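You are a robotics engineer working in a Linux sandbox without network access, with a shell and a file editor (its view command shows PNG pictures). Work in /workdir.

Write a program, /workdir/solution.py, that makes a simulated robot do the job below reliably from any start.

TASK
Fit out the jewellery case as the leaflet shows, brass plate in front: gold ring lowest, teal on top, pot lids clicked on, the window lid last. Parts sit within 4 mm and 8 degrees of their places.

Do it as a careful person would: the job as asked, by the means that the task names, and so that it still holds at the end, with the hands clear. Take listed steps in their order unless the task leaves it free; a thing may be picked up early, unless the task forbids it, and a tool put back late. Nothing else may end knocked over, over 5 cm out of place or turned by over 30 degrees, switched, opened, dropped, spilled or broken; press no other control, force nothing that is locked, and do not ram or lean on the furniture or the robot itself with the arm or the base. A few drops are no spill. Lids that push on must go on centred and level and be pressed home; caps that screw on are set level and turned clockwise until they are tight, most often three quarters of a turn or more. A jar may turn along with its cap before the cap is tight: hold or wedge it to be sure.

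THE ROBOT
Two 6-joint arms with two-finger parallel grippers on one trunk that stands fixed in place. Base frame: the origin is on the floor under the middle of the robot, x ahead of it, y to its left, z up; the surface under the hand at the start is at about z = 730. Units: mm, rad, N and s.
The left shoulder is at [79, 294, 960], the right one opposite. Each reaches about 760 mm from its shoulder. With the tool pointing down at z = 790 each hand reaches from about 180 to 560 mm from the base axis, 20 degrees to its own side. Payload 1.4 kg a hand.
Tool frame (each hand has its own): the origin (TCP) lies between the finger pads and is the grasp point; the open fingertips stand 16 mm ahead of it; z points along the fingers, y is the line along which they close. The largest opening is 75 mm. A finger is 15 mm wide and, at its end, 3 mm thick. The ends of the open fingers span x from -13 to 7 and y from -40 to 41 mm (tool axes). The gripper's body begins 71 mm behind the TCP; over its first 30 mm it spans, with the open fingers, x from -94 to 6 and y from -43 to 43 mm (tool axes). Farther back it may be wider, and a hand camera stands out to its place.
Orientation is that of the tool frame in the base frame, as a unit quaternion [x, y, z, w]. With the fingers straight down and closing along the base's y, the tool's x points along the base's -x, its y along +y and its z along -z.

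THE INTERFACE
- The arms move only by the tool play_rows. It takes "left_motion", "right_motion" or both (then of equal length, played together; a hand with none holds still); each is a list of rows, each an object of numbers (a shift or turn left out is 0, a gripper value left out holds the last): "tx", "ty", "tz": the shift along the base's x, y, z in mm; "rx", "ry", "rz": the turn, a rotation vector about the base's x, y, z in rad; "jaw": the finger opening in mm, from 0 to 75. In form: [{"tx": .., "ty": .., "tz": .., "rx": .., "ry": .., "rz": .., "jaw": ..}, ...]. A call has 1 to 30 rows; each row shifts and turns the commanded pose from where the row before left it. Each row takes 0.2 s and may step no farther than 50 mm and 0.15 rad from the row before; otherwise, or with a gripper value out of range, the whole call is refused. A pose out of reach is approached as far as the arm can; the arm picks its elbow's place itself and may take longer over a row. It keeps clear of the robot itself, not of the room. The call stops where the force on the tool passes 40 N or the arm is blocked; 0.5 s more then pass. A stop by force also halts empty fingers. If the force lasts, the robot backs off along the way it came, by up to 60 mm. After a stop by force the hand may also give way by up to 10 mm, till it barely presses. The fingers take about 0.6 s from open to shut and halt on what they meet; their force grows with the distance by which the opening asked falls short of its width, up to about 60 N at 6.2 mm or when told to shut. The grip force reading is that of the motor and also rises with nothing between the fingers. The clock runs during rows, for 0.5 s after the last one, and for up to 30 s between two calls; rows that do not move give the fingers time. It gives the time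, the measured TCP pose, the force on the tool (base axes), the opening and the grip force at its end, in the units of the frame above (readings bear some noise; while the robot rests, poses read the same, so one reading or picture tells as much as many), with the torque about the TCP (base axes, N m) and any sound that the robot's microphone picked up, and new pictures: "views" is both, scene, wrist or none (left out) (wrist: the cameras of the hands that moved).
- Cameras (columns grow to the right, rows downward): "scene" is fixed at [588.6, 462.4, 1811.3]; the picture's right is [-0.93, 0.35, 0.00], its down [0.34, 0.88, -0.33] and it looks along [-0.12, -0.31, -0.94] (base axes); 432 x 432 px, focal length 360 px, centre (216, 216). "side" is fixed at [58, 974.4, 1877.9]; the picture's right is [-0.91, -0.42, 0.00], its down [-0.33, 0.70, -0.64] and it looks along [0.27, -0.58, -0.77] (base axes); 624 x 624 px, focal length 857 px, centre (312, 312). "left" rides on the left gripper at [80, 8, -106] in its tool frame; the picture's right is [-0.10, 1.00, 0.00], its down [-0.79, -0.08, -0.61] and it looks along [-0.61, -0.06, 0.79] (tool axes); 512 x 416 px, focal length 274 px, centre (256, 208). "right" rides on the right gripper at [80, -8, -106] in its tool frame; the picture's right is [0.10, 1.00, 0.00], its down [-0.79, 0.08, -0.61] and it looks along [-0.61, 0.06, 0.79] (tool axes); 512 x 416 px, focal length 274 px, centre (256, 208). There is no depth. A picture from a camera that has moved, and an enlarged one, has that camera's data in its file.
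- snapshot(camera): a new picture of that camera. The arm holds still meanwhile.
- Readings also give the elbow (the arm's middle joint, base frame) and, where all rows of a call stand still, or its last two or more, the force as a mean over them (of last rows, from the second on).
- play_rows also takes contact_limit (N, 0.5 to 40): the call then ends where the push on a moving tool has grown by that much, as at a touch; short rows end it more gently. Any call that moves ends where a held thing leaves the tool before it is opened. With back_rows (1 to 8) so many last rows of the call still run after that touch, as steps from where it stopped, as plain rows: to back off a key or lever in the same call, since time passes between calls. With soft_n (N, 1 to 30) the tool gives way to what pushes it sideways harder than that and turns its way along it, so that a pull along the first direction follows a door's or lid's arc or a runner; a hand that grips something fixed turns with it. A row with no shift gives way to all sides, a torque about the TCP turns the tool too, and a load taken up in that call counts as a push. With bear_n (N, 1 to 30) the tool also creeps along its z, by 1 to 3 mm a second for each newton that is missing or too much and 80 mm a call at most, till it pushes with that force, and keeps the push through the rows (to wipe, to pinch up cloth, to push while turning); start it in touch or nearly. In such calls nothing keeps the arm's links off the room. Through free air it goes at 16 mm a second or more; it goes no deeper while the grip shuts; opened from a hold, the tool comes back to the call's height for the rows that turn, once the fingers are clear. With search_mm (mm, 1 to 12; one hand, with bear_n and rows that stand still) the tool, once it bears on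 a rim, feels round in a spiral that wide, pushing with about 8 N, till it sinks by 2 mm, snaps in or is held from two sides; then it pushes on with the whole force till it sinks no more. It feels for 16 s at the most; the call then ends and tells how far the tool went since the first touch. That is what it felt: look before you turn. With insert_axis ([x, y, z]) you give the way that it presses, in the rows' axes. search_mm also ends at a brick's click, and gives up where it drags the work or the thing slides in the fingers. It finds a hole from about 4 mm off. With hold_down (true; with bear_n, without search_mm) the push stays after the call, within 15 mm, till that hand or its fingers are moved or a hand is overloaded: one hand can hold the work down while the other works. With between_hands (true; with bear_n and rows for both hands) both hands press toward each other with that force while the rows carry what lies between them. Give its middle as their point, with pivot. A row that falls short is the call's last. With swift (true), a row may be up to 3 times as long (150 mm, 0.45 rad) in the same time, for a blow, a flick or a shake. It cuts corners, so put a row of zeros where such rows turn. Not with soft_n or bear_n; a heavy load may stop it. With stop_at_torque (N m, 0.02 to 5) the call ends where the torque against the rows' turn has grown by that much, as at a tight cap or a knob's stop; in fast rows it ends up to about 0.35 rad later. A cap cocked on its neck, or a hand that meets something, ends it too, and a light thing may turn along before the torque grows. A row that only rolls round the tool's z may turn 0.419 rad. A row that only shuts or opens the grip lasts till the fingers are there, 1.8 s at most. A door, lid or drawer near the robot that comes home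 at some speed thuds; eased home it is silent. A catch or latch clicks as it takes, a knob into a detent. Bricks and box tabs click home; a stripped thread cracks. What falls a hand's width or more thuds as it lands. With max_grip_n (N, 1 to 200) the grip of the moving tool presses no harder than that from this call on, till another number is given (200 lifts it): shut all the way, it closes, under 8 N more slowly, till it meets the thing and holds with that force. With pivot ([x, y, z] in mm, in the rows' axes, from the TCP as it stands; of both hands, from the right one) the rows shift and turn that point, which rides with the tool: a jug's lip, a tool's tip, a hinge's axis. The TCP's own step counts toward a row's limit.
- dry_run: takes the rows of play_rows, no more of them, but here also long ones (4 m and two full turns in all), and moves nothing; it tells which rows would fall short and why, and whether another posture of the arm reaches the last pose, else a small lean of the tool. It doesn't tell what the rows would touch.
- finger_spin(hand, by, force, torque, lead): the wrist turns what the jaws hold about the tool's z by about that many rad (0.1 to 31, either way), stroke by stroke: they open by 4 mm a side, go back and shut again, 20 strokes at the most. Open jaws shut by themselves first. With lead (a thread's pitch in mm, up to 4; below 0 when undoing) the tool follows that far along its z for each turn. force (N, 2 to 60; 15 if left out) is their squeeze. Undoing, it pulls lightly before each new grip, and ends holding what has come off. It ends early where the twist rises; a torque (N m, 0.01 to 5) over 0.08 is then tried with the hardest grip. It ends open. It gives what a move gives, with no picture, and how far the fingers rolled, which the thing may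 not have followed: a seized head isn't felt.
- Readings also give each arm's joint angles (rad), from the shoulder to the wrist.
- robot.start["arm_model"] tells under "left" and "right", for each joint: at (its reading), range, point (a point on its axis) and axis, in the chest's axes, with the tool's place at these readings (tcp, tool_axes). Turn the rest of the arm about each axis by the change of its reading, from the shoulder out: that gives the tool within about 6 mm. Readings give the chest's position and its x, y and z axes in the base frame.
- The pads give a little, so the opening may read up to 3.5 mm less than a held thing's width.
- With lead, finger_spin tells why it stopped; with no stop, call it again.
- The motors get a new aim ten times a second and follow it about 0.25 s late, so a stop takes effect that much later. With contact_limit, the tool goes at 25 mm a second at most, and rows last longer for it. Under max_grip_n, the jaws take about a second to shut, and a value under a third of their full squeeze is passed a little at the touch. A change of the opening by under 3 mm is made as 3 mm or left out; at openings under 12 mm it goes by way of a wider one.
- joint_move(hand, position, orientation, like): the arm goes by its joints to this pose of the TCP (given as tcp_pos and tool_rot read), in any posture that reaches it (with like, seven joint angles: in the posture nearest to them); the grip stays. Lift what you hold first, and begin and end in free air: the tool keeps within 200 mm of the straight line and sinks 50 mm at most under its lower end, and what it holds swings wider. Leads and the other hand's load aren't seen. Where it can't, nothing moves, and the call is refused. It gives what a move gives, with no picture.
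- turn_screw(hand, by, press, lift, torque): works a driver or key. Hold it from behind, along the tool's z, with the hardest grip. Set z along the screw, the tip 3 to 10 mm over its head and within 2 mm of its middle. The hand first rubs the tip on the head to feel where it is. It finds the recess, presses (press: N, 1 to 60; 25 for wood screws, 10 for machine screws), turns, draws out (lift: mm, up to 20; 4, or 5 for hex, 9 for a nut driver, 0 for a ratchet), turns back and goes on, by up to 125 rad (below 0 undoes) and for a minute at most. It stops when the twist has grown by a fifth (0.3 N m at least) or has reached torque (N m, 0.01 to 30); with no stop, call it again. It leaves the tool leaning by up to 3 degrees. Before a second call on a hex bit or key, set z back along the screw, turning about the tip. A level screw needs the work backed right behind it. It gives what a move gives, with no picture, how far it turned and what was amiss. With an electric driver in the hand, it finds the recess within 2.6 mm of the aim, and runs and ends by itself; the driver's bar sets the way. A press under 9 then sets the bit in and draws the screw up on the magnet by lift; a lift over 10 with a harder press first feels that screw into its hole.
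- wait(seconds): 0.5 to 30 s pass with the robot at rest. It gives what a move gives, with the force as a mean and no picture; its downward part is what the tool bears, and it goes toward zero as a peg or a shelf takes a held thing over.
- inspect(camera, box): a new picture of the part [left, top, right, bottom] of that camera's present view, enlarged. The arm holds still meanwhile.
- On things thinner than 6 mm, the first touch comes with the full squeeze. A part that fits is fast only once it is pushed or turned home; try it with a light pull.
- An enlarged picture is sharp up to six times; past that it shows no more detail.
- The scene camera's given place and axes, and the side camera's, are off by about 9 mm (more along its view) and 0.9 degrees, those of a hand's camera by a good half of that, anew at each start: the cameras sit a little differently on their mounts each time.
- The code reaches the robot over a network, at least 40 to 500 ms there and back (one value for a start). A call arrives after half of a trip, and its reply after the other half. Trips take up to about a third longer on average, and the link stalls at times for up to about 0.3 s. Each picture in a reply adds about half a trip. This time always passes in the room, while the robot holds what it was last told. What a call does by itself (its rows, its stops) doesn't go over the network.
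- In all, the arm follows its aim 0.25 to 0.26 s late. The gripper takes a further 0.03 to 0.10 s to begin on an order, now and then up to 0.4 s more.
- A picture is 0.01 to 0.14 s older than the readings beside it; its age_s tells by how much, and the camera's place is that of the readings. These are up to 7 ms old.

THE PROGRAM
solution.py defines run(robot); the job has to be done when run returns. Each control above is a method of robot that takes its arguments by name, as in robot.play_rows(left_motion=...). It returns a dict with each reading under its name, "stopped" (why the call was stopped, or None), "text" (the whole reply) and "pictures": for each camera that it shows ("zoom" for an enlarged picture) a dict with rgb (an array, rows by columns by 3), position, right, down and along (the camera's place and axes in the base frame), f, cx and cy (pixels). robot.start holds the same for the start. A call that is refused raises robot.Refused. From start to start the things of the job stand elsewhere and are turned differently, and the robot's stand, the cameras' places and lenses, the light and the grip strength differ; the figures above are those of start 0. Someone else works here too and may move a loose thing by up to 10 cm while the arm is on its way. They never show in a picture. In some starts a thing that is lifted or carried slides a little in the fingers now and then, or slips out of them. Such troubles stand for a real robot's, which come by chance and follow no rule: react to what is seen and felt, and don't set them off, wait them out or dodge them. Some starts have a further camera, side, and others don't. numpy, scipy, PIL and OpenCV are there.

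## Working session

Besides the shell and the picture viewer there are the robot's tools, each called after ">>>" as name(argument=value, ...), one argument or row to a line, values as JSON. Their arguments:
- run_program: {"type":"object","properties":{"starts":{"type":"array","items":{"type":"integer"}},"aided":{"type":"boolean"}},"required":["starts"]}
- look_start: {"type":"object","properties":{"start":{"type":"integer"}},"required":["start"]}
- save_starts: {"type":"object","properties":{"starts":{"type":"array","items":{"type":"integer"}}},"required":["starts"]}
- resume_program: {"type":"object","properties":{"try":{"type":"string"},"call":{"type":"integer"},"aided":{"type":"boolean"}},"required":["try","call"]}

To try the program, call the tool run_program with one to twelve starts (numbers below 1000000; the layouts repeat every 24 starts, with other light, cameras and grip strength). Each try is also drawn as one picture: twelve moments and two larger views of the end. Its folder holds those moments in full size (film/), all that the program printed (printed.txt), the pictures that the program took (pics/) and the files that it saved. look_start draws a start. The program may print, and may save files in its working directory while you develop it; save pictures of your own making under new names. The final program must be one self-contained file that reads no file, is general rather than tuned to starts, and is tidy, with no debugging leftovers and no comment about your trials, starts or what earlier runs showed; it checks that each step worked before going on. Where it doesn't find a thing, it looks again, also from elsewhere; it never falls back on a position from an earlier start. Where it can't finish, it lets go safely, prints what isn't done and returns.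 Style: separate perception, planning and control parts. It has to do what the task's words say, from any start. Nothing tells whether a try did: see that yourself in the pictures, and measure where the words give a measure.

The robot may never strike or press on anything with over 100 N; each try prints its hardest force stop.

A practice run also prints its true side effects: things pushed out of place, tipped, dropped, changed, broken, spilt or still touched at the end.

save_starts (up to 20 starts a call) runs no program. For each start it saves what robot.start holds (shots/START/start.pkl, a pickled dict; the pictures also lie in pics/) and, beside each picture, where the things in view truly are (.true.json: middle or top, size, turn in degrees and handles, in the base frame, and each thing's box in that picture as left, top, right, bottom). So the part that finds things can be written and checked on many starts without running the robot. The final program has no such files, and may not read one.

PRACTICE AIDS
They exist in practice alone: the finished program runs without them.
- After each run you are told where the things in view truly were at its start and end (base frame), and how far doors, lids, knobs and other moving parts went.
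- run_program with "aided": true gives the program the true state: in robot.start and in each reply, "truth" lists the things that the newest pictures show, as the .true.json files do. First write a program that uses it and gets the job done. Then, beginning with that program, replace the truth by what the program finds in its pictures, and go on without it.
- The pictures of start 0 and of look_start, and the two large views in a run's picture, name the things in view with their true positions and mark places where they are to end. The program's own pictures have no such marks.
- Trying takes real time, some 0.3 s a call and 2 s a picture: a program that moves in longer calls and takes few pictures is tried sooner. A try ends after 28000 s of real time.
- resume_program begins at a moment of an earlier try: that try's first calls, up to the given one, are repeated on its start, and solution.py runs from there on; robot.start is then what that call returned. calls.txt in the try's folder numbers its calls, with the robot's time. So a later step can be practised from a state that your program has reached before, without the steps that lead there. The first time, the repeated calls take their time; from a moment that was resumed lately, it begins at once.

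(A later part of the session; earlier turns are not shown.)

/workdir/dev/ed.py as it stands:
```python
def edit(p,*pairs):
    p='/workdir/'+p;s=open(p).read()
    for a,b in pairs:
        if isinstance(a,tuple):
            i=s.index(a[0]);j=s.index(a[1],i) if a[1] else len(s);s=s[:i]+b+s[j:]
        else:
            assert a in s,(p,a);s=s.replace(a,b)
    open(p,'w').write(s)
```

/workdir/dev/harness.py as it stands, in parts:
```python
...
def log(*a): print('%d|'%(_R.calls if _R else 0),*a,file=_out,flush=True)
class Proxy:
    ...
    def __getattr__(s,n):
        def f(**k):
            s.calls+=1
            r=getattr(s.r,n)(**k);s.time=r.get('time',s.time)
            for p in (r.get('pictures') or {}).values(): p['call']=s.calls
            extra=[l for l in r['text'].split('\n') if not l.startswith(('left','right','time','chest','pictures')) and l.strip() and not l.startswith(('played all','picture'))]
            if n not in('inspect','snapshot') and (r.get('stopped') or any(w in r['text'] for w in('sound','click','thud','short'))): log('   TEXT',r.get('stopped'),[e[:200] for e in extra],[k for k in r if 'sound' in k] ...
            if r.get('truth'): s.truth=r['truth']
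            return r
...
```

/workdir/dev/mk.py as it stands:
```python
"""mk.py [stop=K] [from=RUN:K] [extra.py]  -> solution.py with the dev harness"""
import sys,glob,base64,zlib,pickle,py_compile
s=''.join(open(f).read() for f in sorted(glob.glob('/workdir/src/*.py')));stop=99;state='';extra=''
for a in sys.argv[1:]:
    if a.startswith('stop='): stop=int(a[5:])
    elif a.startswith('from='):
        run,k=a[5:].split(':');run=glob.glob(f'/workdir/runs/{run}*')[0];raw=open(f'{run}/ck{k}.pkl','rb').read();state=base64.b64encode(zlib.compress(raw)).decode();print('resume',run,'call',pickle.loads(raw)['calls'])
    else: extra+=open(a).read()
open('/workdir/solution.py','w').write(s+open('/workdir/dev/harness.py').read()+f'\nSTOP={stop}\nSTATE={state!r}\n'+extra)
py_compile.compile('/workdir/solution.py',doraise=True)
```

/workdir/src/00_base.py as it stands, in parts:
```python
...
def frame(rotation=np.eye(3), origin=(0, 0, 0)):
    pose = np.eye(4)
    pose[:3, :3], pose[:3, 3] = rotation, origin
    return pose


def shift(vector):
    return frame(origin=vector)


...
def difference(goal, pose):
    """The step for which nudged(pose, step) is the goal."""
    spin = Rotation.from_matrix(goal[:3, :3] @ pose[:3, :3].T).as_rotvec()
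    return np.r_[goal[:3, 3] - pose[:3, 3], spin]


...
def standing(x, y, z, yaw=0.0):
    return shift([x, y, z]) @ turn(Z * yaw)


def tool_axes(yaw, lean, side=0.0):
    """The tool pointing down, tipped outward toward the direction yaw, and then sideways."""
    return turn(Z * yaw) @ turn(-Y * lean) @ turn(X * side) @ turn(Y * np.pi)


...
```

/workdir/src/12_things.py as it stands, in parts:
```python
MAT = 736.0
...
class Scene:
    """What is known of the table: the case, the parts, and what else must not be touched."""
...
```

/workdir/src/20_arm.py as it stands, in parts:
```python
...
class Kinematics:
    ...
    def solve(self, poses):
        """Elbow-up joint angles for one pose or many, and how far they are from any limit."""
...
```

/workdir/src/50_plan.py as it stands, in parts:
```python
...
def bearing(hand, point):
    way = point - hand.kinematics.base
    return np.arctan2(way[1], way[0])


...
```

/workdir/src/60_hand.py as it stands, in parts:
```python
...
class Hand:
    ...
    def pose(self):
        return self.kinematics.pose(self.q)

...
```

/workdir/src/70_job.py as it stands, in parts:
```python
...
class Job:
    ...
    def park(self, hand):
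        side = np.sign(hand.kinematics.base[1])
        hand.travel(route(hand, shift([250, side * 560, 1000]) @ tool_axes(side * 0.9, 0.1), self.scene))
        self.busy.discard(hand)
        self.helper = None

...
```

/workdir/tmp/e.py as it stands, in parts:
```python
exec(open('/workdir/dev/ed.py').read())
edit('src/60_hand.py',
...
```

```bash
cd /workdir; grep -v "  case\|  load\|line up" runs/021*/out.txt | tail -n +131 | grep -v "sink" | cut -c1-110 | head -120; tail -32 runs/021*/out.txt | head -14 | cut -c1-120
```

```text
246|    trim 2 [ 1.0 -0.6  2.3  4.0 14.1 -8.5]
249|    rub [-2.9  1.2] [ 0.0] [ 0.3] -1.4
250|    rub [ 0.6 -0.2] [-6.6] [ 0.3] 1.96
253|   seated [  0.1  -0.1   0.3  -8.8 -26.4   0.1]
258|  examine ring post 73 161 [-0.1  0.0 -0.5 -0.0  0.3 -0.0]
258| === 4 pillow  sim 476 real 497 cpu 33
258|  plan pillow R w44 o64 s8/11 h0 t8 c1.0
260|   spot pillow 84 81 [-0.4  1.1 -1.7 -0.9  1.3  0.3]
260|   spot ring roll 70 89 [ 2.4  3.1 -2.9  3.0  3.3 -0.0]
260|   spot ring roll 56 81 [-0.1  1.1  1.1 -2.9  5.6 -0.8]
260|   spot red pot 75 169 [ 0.8  0.4 -1.1 -0.2 -0.0  0.1]
260|   spot white pot 64 116 [-0.7 -4.1 -3.7  0.2  0.2  0.0]
262|   spot pillow 78 105 [ 0.7  0.6 -2.0  0.6 -0.3 -0.1]
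263|    trim 1 [-1.0 -0.2 -0.9  2.0  6.7  0.3]
268|   gap 43.3 of 44 26.2
276|    trim 2 [ 0.7  0.5  1.6 -2.5 -5.2 -3.6]
278|    trim 0 [ 0.8  0.6  0.3  0.2 -7.2 -9.5]
281|    rub [-1.0 -1.7] [ 0.0] [ 0.3] -2.0
282|    rub [ 2.0  1.6] [-7.4] [ 0.3] 2.11
296|   seated [  1.7   2.1   2.0 -17.8  19.2  -9.1]
301|  examine pillow 76 91 [ 4.4  4.6  0.8  1.3 -0.7 -0.7]
301| === 5 ring roll  sim 539 real 600 cpu 41
301|  plan ring roll R w21 o41 s36/41 h0 t18 c2.7
302|   spot ring roll 74 93 [-0.6 -0.5  5.2 -2.7  0.7  0.1]
302|   spot ring roll 67 80 [-0.1 -1.8  2.6  0.7  0.1 -0.2]
302|   spot ring roll 69 84 [ 0.5 -1.3  1.9  1.4  0.1 -2.0]
302|  plan ring roll R w21 o41 s35/41 h0 t18 c2.7
303|   spot ring roll 75 89 [-1.2  0.5  0.2 -0.9  0.2  0.0]
303|   spot ring roll 68 80 [-1.2  1.3  0.2  0.0  0.2  0.3]
303|   spot ring roll 71 89 [-0.1  0.8 -0.6  0.2  0.3  0.1]
305|   spot ring roll 65 137 [ 3.2  0.7 -1.7  0.5 -1.4 -0.0]
307|    trim 2 [-0.0  0.3  0.4  7.0  5.1  4.3]
311|   gap 19.9 of 21 27.3
319|    trim 2 [-1.0 -1.4 -4.3 -6.1  8.6  1.1]
325|    trim 2 [ 0.7 -0.1  1.6 -1.3 -4.3 -5.0]
334|    trim 2 [ -0.5   0.6   2.4 -16.8  -0.2  -7.4]
342|    rub [-2.5 -3.3] [ 0.0] [ 0.3] 1.8
343|    rub [ 1.2  2.3] [-3.8] [ 0.3] 0.07
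351|   seated [ -3.7   2.9   4.0  20.3 -15.4  26.1]
356|  examine ring roll 59 120 [-3.5  0.7  1.7  0.5  0.3  1.0]
356| === 6 ring roll  sim 616 real 714 cpu 55
356|  plan ring roll R w21 o41 s10/15 halt(216,-116)t0 c4.2
357|   spot ring roll 65 100 [-2.3 -1.9 -1.1  1.3  1.0 -0.1]
357|   spot ring roll 76 103 [-4.5 -1.3  0.9  2.0  1.1  0.7]
359|   spot ring roll 62 149 [ 0.9 -0.3 -1.1  0.4 -0.6 -0.2]
361|    trim 2 [ 1.0 -0.3  1.3 -1.5 -4.0 -2.2]
366|   gap 20.3 of 21 26.8
370|    TEXT None [] []
371|    TEXT None [] []
372|    TEXT None [] []
373|    TEXT None [] []
376|  plan ring roll L w21 o41 s0/13 h0 t13 c0.9
377|    off goal [ -9.8   4.6 -75.4  85.8 -25.7  -7.3]
377|    restart right [ 247.3 -547.1 1021.7]
380|    TEXT None [] []
381|    TEXT None [] []
381|    off goal [ 52.7 -14.8   4.0  -1.4  -1.4 -25.5]
381|    restart left [ 233.3 -105.1  838.4]
383|    TEXT None [] []
383|   spot ring roll 76 88 [ -2.9  -4.8 -14.3   0.7  -0.7  -0.5]
383|   spot red pot 85 126 [ 0.4 -1.5  3.9 -0.6 -0.0  0.2]
383|   spot white pot 75 150 [ 0.4 -1.1  3.8 -1.3 -0.0  0.2]
383|   spot green pot lid 82 81 [-0.2 -4.9 -1.1 -0.1  0.1  0.0]
383|   spot red pot lid 80 94 [-0.2 -1.4 -1.4 -0.2  0.0 -0.0]
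383|  plan ring roll L w21 o41 s1/13 h0 t13 c0.9
384|    off goal [ 58.6 -34.5  22.7  -3.6  -1.8 -20.5]
384|    restart left [ 232.2 -107.3  843.1]
386|    TEXT None [] []
386|   spot ring roll 81 93 [-2.2 -1.0 -2.8 -2.3  0.4  0.2]
386|   spot red pot 84 132 [-1.8  0.3 -0.3  0.1  0.0 -0.0]
386|   spot white pot 67 171 [-1.4 -0.1 -0.5  0.1  0.2 -0.1]
386|   spot green pot lid 79 83 [-1.5  0.5  0.4 -0.1  0.2  0.0]
386|   spot red pot lid 78 98 [-1.2  0.2 -0.1 -0.1 -0.1  0.0]
387|    TEXT None [] []
388|   spot ring roll 59 162 [ 0.3 -0.7  0.9  2.3 -0.0  0.1]
389|    TEXT None [] []
390|    TEXT None [] []
391|    TEXT None [] []
392|    TEXT None [] []
393|    TEXT None [] []
393|    trim 4 [-30.5 -13.7 -27.1  39.9  10.3 -90.1]
394|    TEXT None [] []
394| Traceback (most recent call last):
  File "solution.py", line 2037, in run
    try: experiment(job) if 'experiment' in globals() else job.finish() if hasattr(job,'finish') else job.do()
                                                                                                      ~~~~~~^^
  File "solution.py", line 1968, in do
    self.fit_in(part)
    ~~~~~~~~~~~^^^^^^
  File "solution.py", line 1961, in fit_in
    self.move_part(part)
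    ~~~~~~~~~~~~~~^^^^^^
  File "solution.py", line 1950, in move_part
    self.pick(part, move)
    ~~~~~~~~~^^^^^^^^^^^^
  File "solution.py", line 1831, in pick
    raise Trouble(f'the fingers did not get down beside the {part.name}')
<run_path>.Trouble: the fingers did not get down beside the ring roll

394| END sim 697 real 815 cpu 77
386|   spot red pot 84 132 [-1.8  0.3 -0.3  0.1  0.0 -0.0]
386|   spot white pot 67 171 [-1.4 -0.1 -0.5  0.1  0.2 -0.1]
386|   spot green pot lid 79 83 [-1.5  0.5  0.4 -0.1  0.2  0.0]
386|   spot red pot lid 78 98 [-1.2  0.2 -0.1 -0.1 -0.1  0.0]
387|    TEXT None [] []
388|   spot ring roll 59 162 [ 0.3 -0.7  0.9  2.3 -0.0  0.1]
389|    TEXT None [] []
390|    TEXT None [] []
391|    TEXT None [] []
392|    TEXT None [] []
393|    TEXT None [] []
393|    trim 4 [-30.5 -13.7 -27.1  39.9  10.3 -90.1]
394|    TEXT None [] []
394|    sink 37.3 [-30.5 -13.7  -5.3  39.9  10.3 -90.1] 0.1
```

View /workdir/runs/021_start9/film.png

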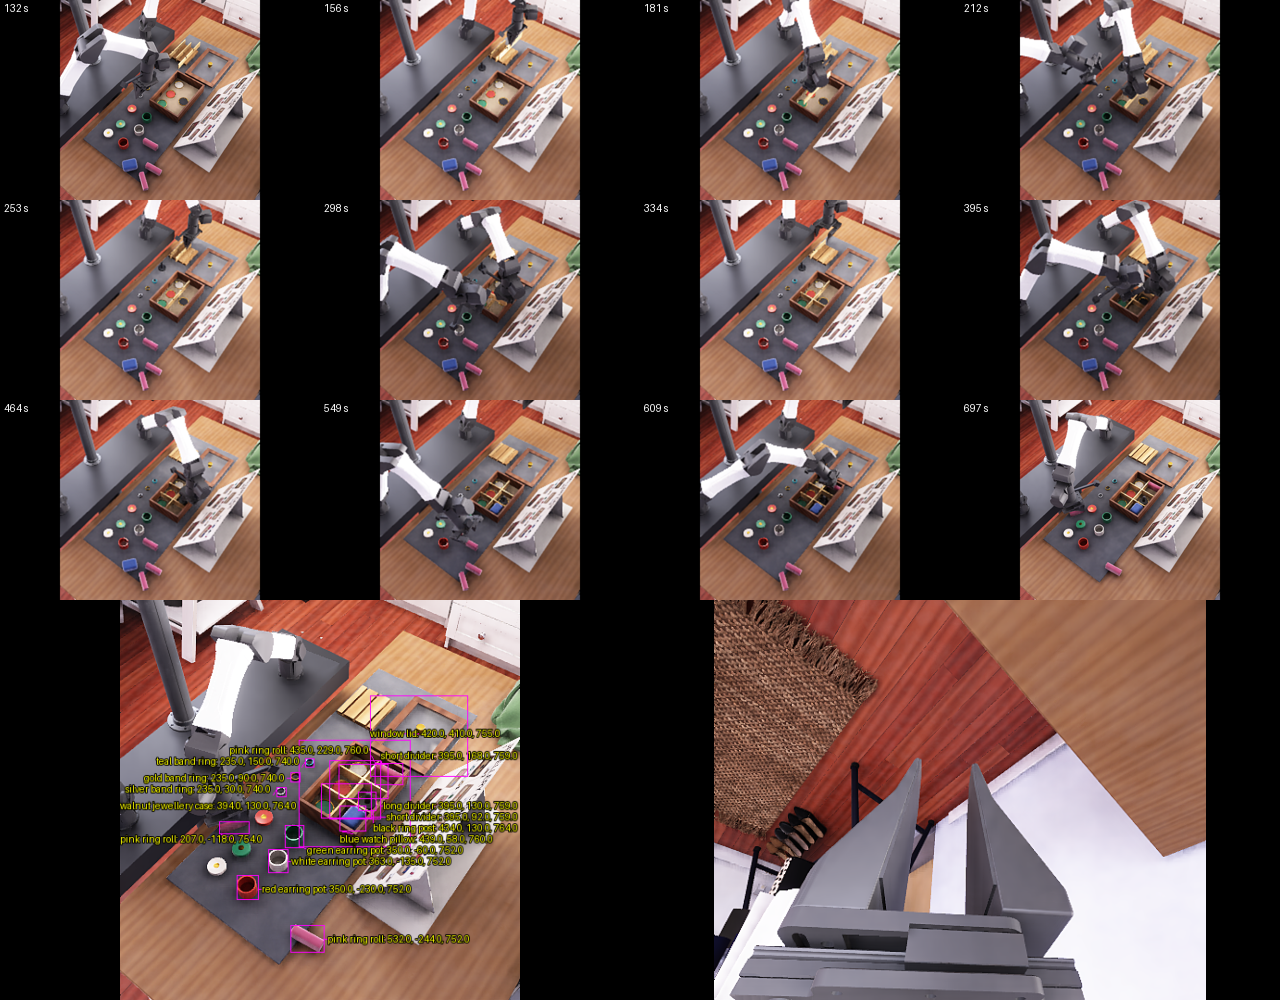

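```bash
cd /workdir; python - <<'EOF'
exec(open('/workdir/dev/ed.py').read())
edit('dev/harness.py',
("if not l.startswith(('left','right','time','chest','pictures')) and l.strip() and not l.startswith(('played all','picture'))]","if l.split(':')[0] not in r and l.strip() and not l.startswith(('picture','left joints allow','right joints allow'))]"),
("[e[:200] for e in extra]","[e[:400] for e in extra]"))
EOF
cat > exp/e9.py <<'EOF'
def experiment(job):
    h=job.hands[0];R=_R
    r=R.play_rows(left_motion=[{'tz':10}]*3);log(r['text'])
    def test(side,T):
        h=job.hands[side];cur=frame(Rotation.from_quat(r[h.side+'_tool_rot']).as_matrix(),r[h.side+'_tcp_pos'])
        d=R.dry_run(**{h.side+'_motion':[dict(zip(h.ROW_KEYS,difference(T,cur).tolist()))]});log(T[:3,3],d['text'][:600],[k for k in d])
    test(0,shift([207,-118,770])@tool_axes(-1,0));test(0,shift([207,250,770])@tool_axes(0,0));test(0,shift([150,250,770])@tool_axes(0,0));test(0,shift([400,100,770])@tool_axes(0,0))
EOF
python dev/mk.py from=021_start9:6 exp/e9.py; grep -n "^15[6-9]\|^20[0-3]\|^21[7-9]" runs/021_start9/calls.txt
```

```text
resume /workdir/runs/021_start9 call 356
156:156 347.0 s play_rows
157:157 347.9 s play_rows
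158:158 350.1 s play_rows
159:159 354.6 s play_rows
200:200 403.4 s inspect
201:201 410.5 s play_rows
202:202 413.3 s play_rows
203:203 414.1 s joint_move
217:217 430.8 s play_rows
218:218 433.5 s play_rows
219:219 437.0 s play_rows
```

>>> resume_program(
  try="021_start9",
  call=394,
)

```text
start 9: the program ran to its end; ended at 699 s after 5 calls; force stops 0; side effects: none; picture: runs/022_start9/film.png
truly, at the start (base frame, mm): walnut jewellery case middle [394.0, 130.0, 764.0], turned -90.0 degrees; long divider middle [285.0, 410.0, 758.0], turned -90.0 degrees; short divider middle [245.0, 410.0, 758.0], turned -90.0 degrees; short divider middle [205.0, 410.0, 758.0], turned -90.0 degrees; pink ring roll middle [531.0, -310.0, 752.0], turned 55.0 degrees; pink ring roll middle [531.0, -243.0, 752.0], turned -81.0 degrees; pink ring roll middle [450.0, -160.0, 754.0], turned -85.0 degrees; blue watch pillow middle [440.0, -291.0, 754.0], turned 50.0 degrees; black ring post middle [209.0, 252.0, 758.0], turned 171.0 degrees; gold band ring middle [235.0, 90.0, 740.0], turned -90.0 degrees; silver band ring middle [235.0, 30.0, 740.0], turned -90.0 degrees; teal band ring middle [235.0, 150.0, 740.0], turned -90.0 degrees; white earring pot middle [363.0, -135.0, 752.0], turned 21.0 degrees; red earring pot middle [350.0, -230.0, 752.0], turned -90.0 degrees; green earring pot middle [350.0, -60.0, 752.0], turned -90.0 degrees; window lid middle [420.0, 410.0, 755.0], turned -90.0 degrees
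truly, at the end (base frame, mm): walnut jewellery case middle [394.0, 130.0, 764.0], turned -90.0 degrees; long divider middle [395.0, 130.0, 759.0], turned 90.0 degrees; short divider middle [395.0, 92.0, 759.0], turned -180.0 degrees; short divider middle [395.0, 168.0, 759.0], turned 180.0 degrees; pink ring roll middle [207.0, -118.0, 754.0], turned 150.0 degrees; pink ring roll middle [532.0, -244.0, 752.0], turned -81.0 degrees; pink ring roll middle [435.0, 229.0, 760.0], turned -88.0 degrees; blue watch pillow middle [439.0, 58.0, 760.0], turned 89.0 degrees; black ring post middle [434.0, 130.0, 764.0], turned -174.0 degrees; gold band ring middle [235.0, 90.0, 740.0], turned -90.0 degrees; silver band ring middle [235.0, 30.0, 740.0], turned -90.0 degrees; teal band ring middle [235.0, 150.0, 740.0], turned -90.0 degrees; white earring pot middle [363.0, -135.0, 752.0], turned 21.0 degrees; red earring pot middle [350.0, -230.0, 752.0], turned -90.0 degrees; green earring pot middle [350.0, -60.0, 752.0], turned -90.0 degrees; window lid middle [420.0, 410.0, 755.0], turned -90.0 degrees
```

```bash
cd /workdir; cat runs/022*/out.txt | cut -c1-700
```

```text
357| time: 698.4
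left_tcp_pos: [235.8, -102.5, 826.7]
left_tool_rot: [0.84, 0.543, 0.016, 0.001]
left_force: [-0.4, 1.1, -3.0]
left_ft_torque: [-0.08, 0.0, 0.0]
left_finger_gap: 41.0
left_gripper_force: 0.0
left_joint angles: [1.239, 0.895, 0.0, 1.154, 1.1, 1.602, -0.752]
left_elbow: [133.0, 86.0, 1125.2]
right_tcp_pos: [250.5, -549.6, 1003.0]
right_tool_rot: [0.444, 0.895, -0.001, 0.044]
right_force: [2.6, -5.1, 1.6]
right_ft_torque: [0.11, 0.04, 0.04]
right_finger_gap: 25.0
right_gripper_force: 0.1
right_joint angles: [-0.939, 0.262, 0.0, 1.426, 1.374, 1.532, -0.016]
right_elbow: [111.9, -371.0, 1215.1]
left joints allow a turn about the tool's z of: [1.222, -2.967]
chest position: [-0.0, 0.0, 960.0]
chest axes: [[1.0, 0.0, 0.0], [0.0, 1.0, 0.0], [0.0, 0.0, 1.0]]
358|    TEXT None [] []
358| [ 207.0 -118.0  770.0] left hand would fall short: row 1 (row 1: the arm would meet the robot's body; short by 4.0 mm and 0.07 rad; no clear posture reaches the last pose from here; it does with the tool turned by [-0.14, 0.227, 0.0] rad about the base axes) ['stopped', 'text', 'left hand would fall short', 'pictures']
359| [ 207.0  250.0  770.0] every row is in reach ['stopped', 'text', 'every row is in reach', 'pictures']
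360|    TEXT None [] []
360| [ 150.0  250.0  770.0] left hand would fall short: row 1 (row 1: the arm would meet the robot's body; short by 226.0 mm and 1.222 rad; no clear posture reaches the last pose from here) ['stopped', 'text', 'left hand would fall short', 'pictures']
361| [ 400.0  100.0  770.0] every row is in reach ['stopped', 'text', 'every row is in reach', 'pictures']
361| END sim 698 real 689 cpu 0
```

```bash
cd /workdir; cat > exp/e9.py <<'EOF'
import re
def experiment(job):
    R=_R;r=R.start;out=[];rng=np.random.default_rng(0)
    job.scene=Scene(standing(500,130,MAT))
    for h in job.hands:
        s=np.sign(h.kinematics.base[1])
        if s<0: job.park(job.hands[0])
        n=0
        while n<(70 if s>0 else 25):
            y=rng.uniform(-250,520)*s;z=rng.choice([752,770,770,800,840,880,930]);p=np.array([330,y,z])
            A=shift(p)@tool_axes(bearing(h,np.array([220,y,z]))+rng.uniform(-1.7,1.7),rng.uniform(-.3,.5))
            if h.kinematics.solve(A)[1]<.15 or h.kinematics.solve(shift([-120,0,0])@A)[1]<0: continue
            n+=1;cur=h.kinematics.pose(h.aim);top=shift([330-cur[0,3],0,0])@cur;B=shift(Z*(960-z))@A
            steps=[difference(top,cur),difference(B,top),difference(A,B)]+[np.array([-10.,0,0,0,0,0])]*25
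            d=R.dry_run(**{h.side+'_motion':[dict(zip(h.ROW_KEYS,t.tolist())) for t in steps]});out.append((h.side,A,d['text']))
            if n<6: log(d['text'][:500])
    pickle.dump(out,open('dry.pkl','wb'))
    r=R.play_rows(right_motion=[{'tx':-25,'tz':-25}]*8);log(r['text'],list(r))
    r=R.play_rows(right_motion=[{'tx':10}]*2);log(r['text'],list(r))
EOF
python dev/mk.py exp/e9.py
```

```text
(no output)
```

>>> run_program(
  starts=[9],
)

```text
start 9: the program ran to its end; ended at 11 s after 98 calls; force stops 0; side effects: none; picture: runs/023_start9/film.png
truly, at the start (base frame, mm): walnut jewellery case middle [394.0, 130.0, 764.0], turned -90.0 degrees; long divider middle [285.0, 410.0, 758.0], turned -90.0 degrees; short divider middle [245.0, 410.0, 758.0], turned -90.0 degrees; short divider middle [205.0, 410.0, 758.0], turned -90.0 degrees; pink ring roll middle [531.0, -310.0, 752.0], turned 55.0 degrees; pink ring roll middle [531.0, -243.0, 752.0], turned -81.0 degrees; pink ring roll middle [450.0, -160.0, 754.0], turned -85.0 degrees; blue watch pillow middle [440.0, -291.0, 754.0], turned 50.0 degrees; black ring post middle [209.0, 252.0, 758.0], turned 171.0 degrees; gold band ring middle [235.0, 90.0, 740.0], turned -90.0 degrees; silver band ring middle [235.0, 30.0, 740.0], turned -90.0 degrees; teal band ring middle [235.0, 150.0, 740.0], turned -90.0 degrees; white earring pot middle [363.0, -135.0, 752.0], turned 21.0 degrees; red earring pot middle [350.0, -230.0, 752.0], turned -90.0 degrees; green earring pot middle [350.0, -60.0, 752.0], turned -90.0 degrees; window lid middle [420.0, 410.0, 755.0], turned -90.0 degrees
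truly, at the end (base frame, mm): walnut jewellery case middle [394.0, 130.0, 764.0], turned -90.0 degrees; long divider middle [285.0, 410.0, 758.0], turned -90.0 degrees; short divider middle [245.0, 410.0, 758.0], turned -90.0 degrees; short divider middle [205.0, 410.0, 758.0], turned -90.0 degrees; pink ring roll middle [531.0, -310.0, 752.0], turned 55.0 degrees; pink ring roll middle [531.0, -243.0, 752.0], turned -81.0 degrees; pink ring roll middle [450.0, -160.0, 754.0], turned -85.0 degrees; blue watch pillow middle [440.0, -291.0, 754.0], turned 50.0 degrees; black ring post middle [209.0, 252.0, 758.0], turned 171.0 degrees; gold band ring middle [235.0, 90.0, 740.0], turned -90.0 degrees; silver band ring middle [235.0, 30.0, 740.0], turned -90.0 degrees; teal band ring middle [235.0, 150.0, 740.0], turned -90.0 degrees; white earring pot middle [363.0, -135.0, 752.0], turned 21.0 degrees; red earring pot middle [350.0, -230.0, 752.0], turned -90.0 degrees; green earring pot middle [350.0, -60.0, 752.0], turned -90.0 degrees; window lid middle [420.0, 410.0, 755.0], turned -90.0 degrees
```

```bash
cd /workdir; grep -v "TEXT\|^left_\|^chest\|^right_[fej]" runs/023*/out.txt | cut -c1-600
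```

```text
1| left hand would fall short: row 11, 12, 13, 14, 15, 16, 17, 18, 19, 20, 21, 22, 23, 24, 25, 26, 27, 28 (row 11: the arm would meet the robot's body; short by 10.0 mm and 0.0 rad; no clear posture reaches the last pose from here)
2| left hand would fall short: row 12, 13, 14, 15, 16, 17, 18, 19, 20, 21, 22, 23, 24, 25, 26, 27, 28 (row 12: the arm would meet the robot's body; short by 5.0 mm and 0.0 rad; no clear posture reaches the last pose from here)
3| left hand would fall short: row 15, 16, 17, 18, 19, 20, 21, 22, 23, 24, 25, 26, 27, 28 (row 15: the arm would meet the robot's body; short by 4.0 mm and 0.0 rad; no clear posture reaches the last pose from here)
4| left hand would fall short: row 18, 19, 20, 21, 22, 23, 24, 25, 26, 27, 28 (row 18: the arm would meet the robot's body; short by 11.0 mm and 0.0 rad; no clear posture reaches the last pose from here)
5| left hand would fall short: row 2, 3, 4, 5, 6, 7, 8, 9, 10, 11, 12, 13, 14, 15, 16, 17, 18, 19, 20, 21, 22, 23, 24, 25, 26, 27, 28 (row 2: joint 4 at its end (1 is at the shoulder); short by 126.0 mm and 0.384 rad; no clear posture reaches the last pose from here)
72| right hand would fall short: row 11, 12, 13, 14, 15, 16, 17, 18, 19, 20, 21, 22, 23, 24, 25, 26, 27, 28 (row 11: the arm would meet the robot's body; short by 12.0 mm and 0.0 rad; no clear posture reaches the last pose from here)
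73| right hand would fall short: row 26, 27, 28 (row 26: the arm would meet the robot's body; short by 11.0 mm and 0.0 rad; no clear posture reaches the last pose from here)
74| right hand would fall short: row 16, 17, 18, 19, 20, 21, 22, 23, 24, 25, 26, 27, 28 (row 16: the arm would meet the robot's body; short by 12.0 mm and 0.0 rad; no clear posture reaches the last pose from here)
75| right hand would fall short: row 6, 7, 8, 9, 10, 11, 12, 13, 14, 15, 16, 17, 18, 19, 20, 21, 22, 23, 24, 25, 26, 27, 28 (row 6: the arm would meet the robot's body; short by 6.0 mm and 0.0 rad; no clear posture reaches the last pose from here)
76| right hand would fall short: row 15, 16, 17, 18, 19, 20, 21, 22, 23, 24, 25, 26, 27, 28 (row 15: the arm would meet the robot's body; short by 5.0 mm and 0.0 rad; no clear posture reaches the last pose from here)
97| time: 9.6
right_tcp_pos: [170.1, -158.8, 864.3]
right_tool_rot: [-0.007, 1.0, 0.004, -0.013]
right_gripper_force: 0.0
right hand out of reach, approached as far as the arm can: row 6 (row 6: the arm would meet the robot's body; short by 33.0 mm and 0.0 rad)
right joints allow a turn about the tool's z of: [0.0, 0.0]
98| time: 10.5
right_tcp_pos: [179.6, -159.3, 861.4]
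right_tool_rot: [0.0, 1.0, 0.006, -0.012]
right_gripper_force: 0.0
right joints allow a turn about the tool's z of: [0.349, -0.349]
98| END sim 10 real 43 cpu 0
```

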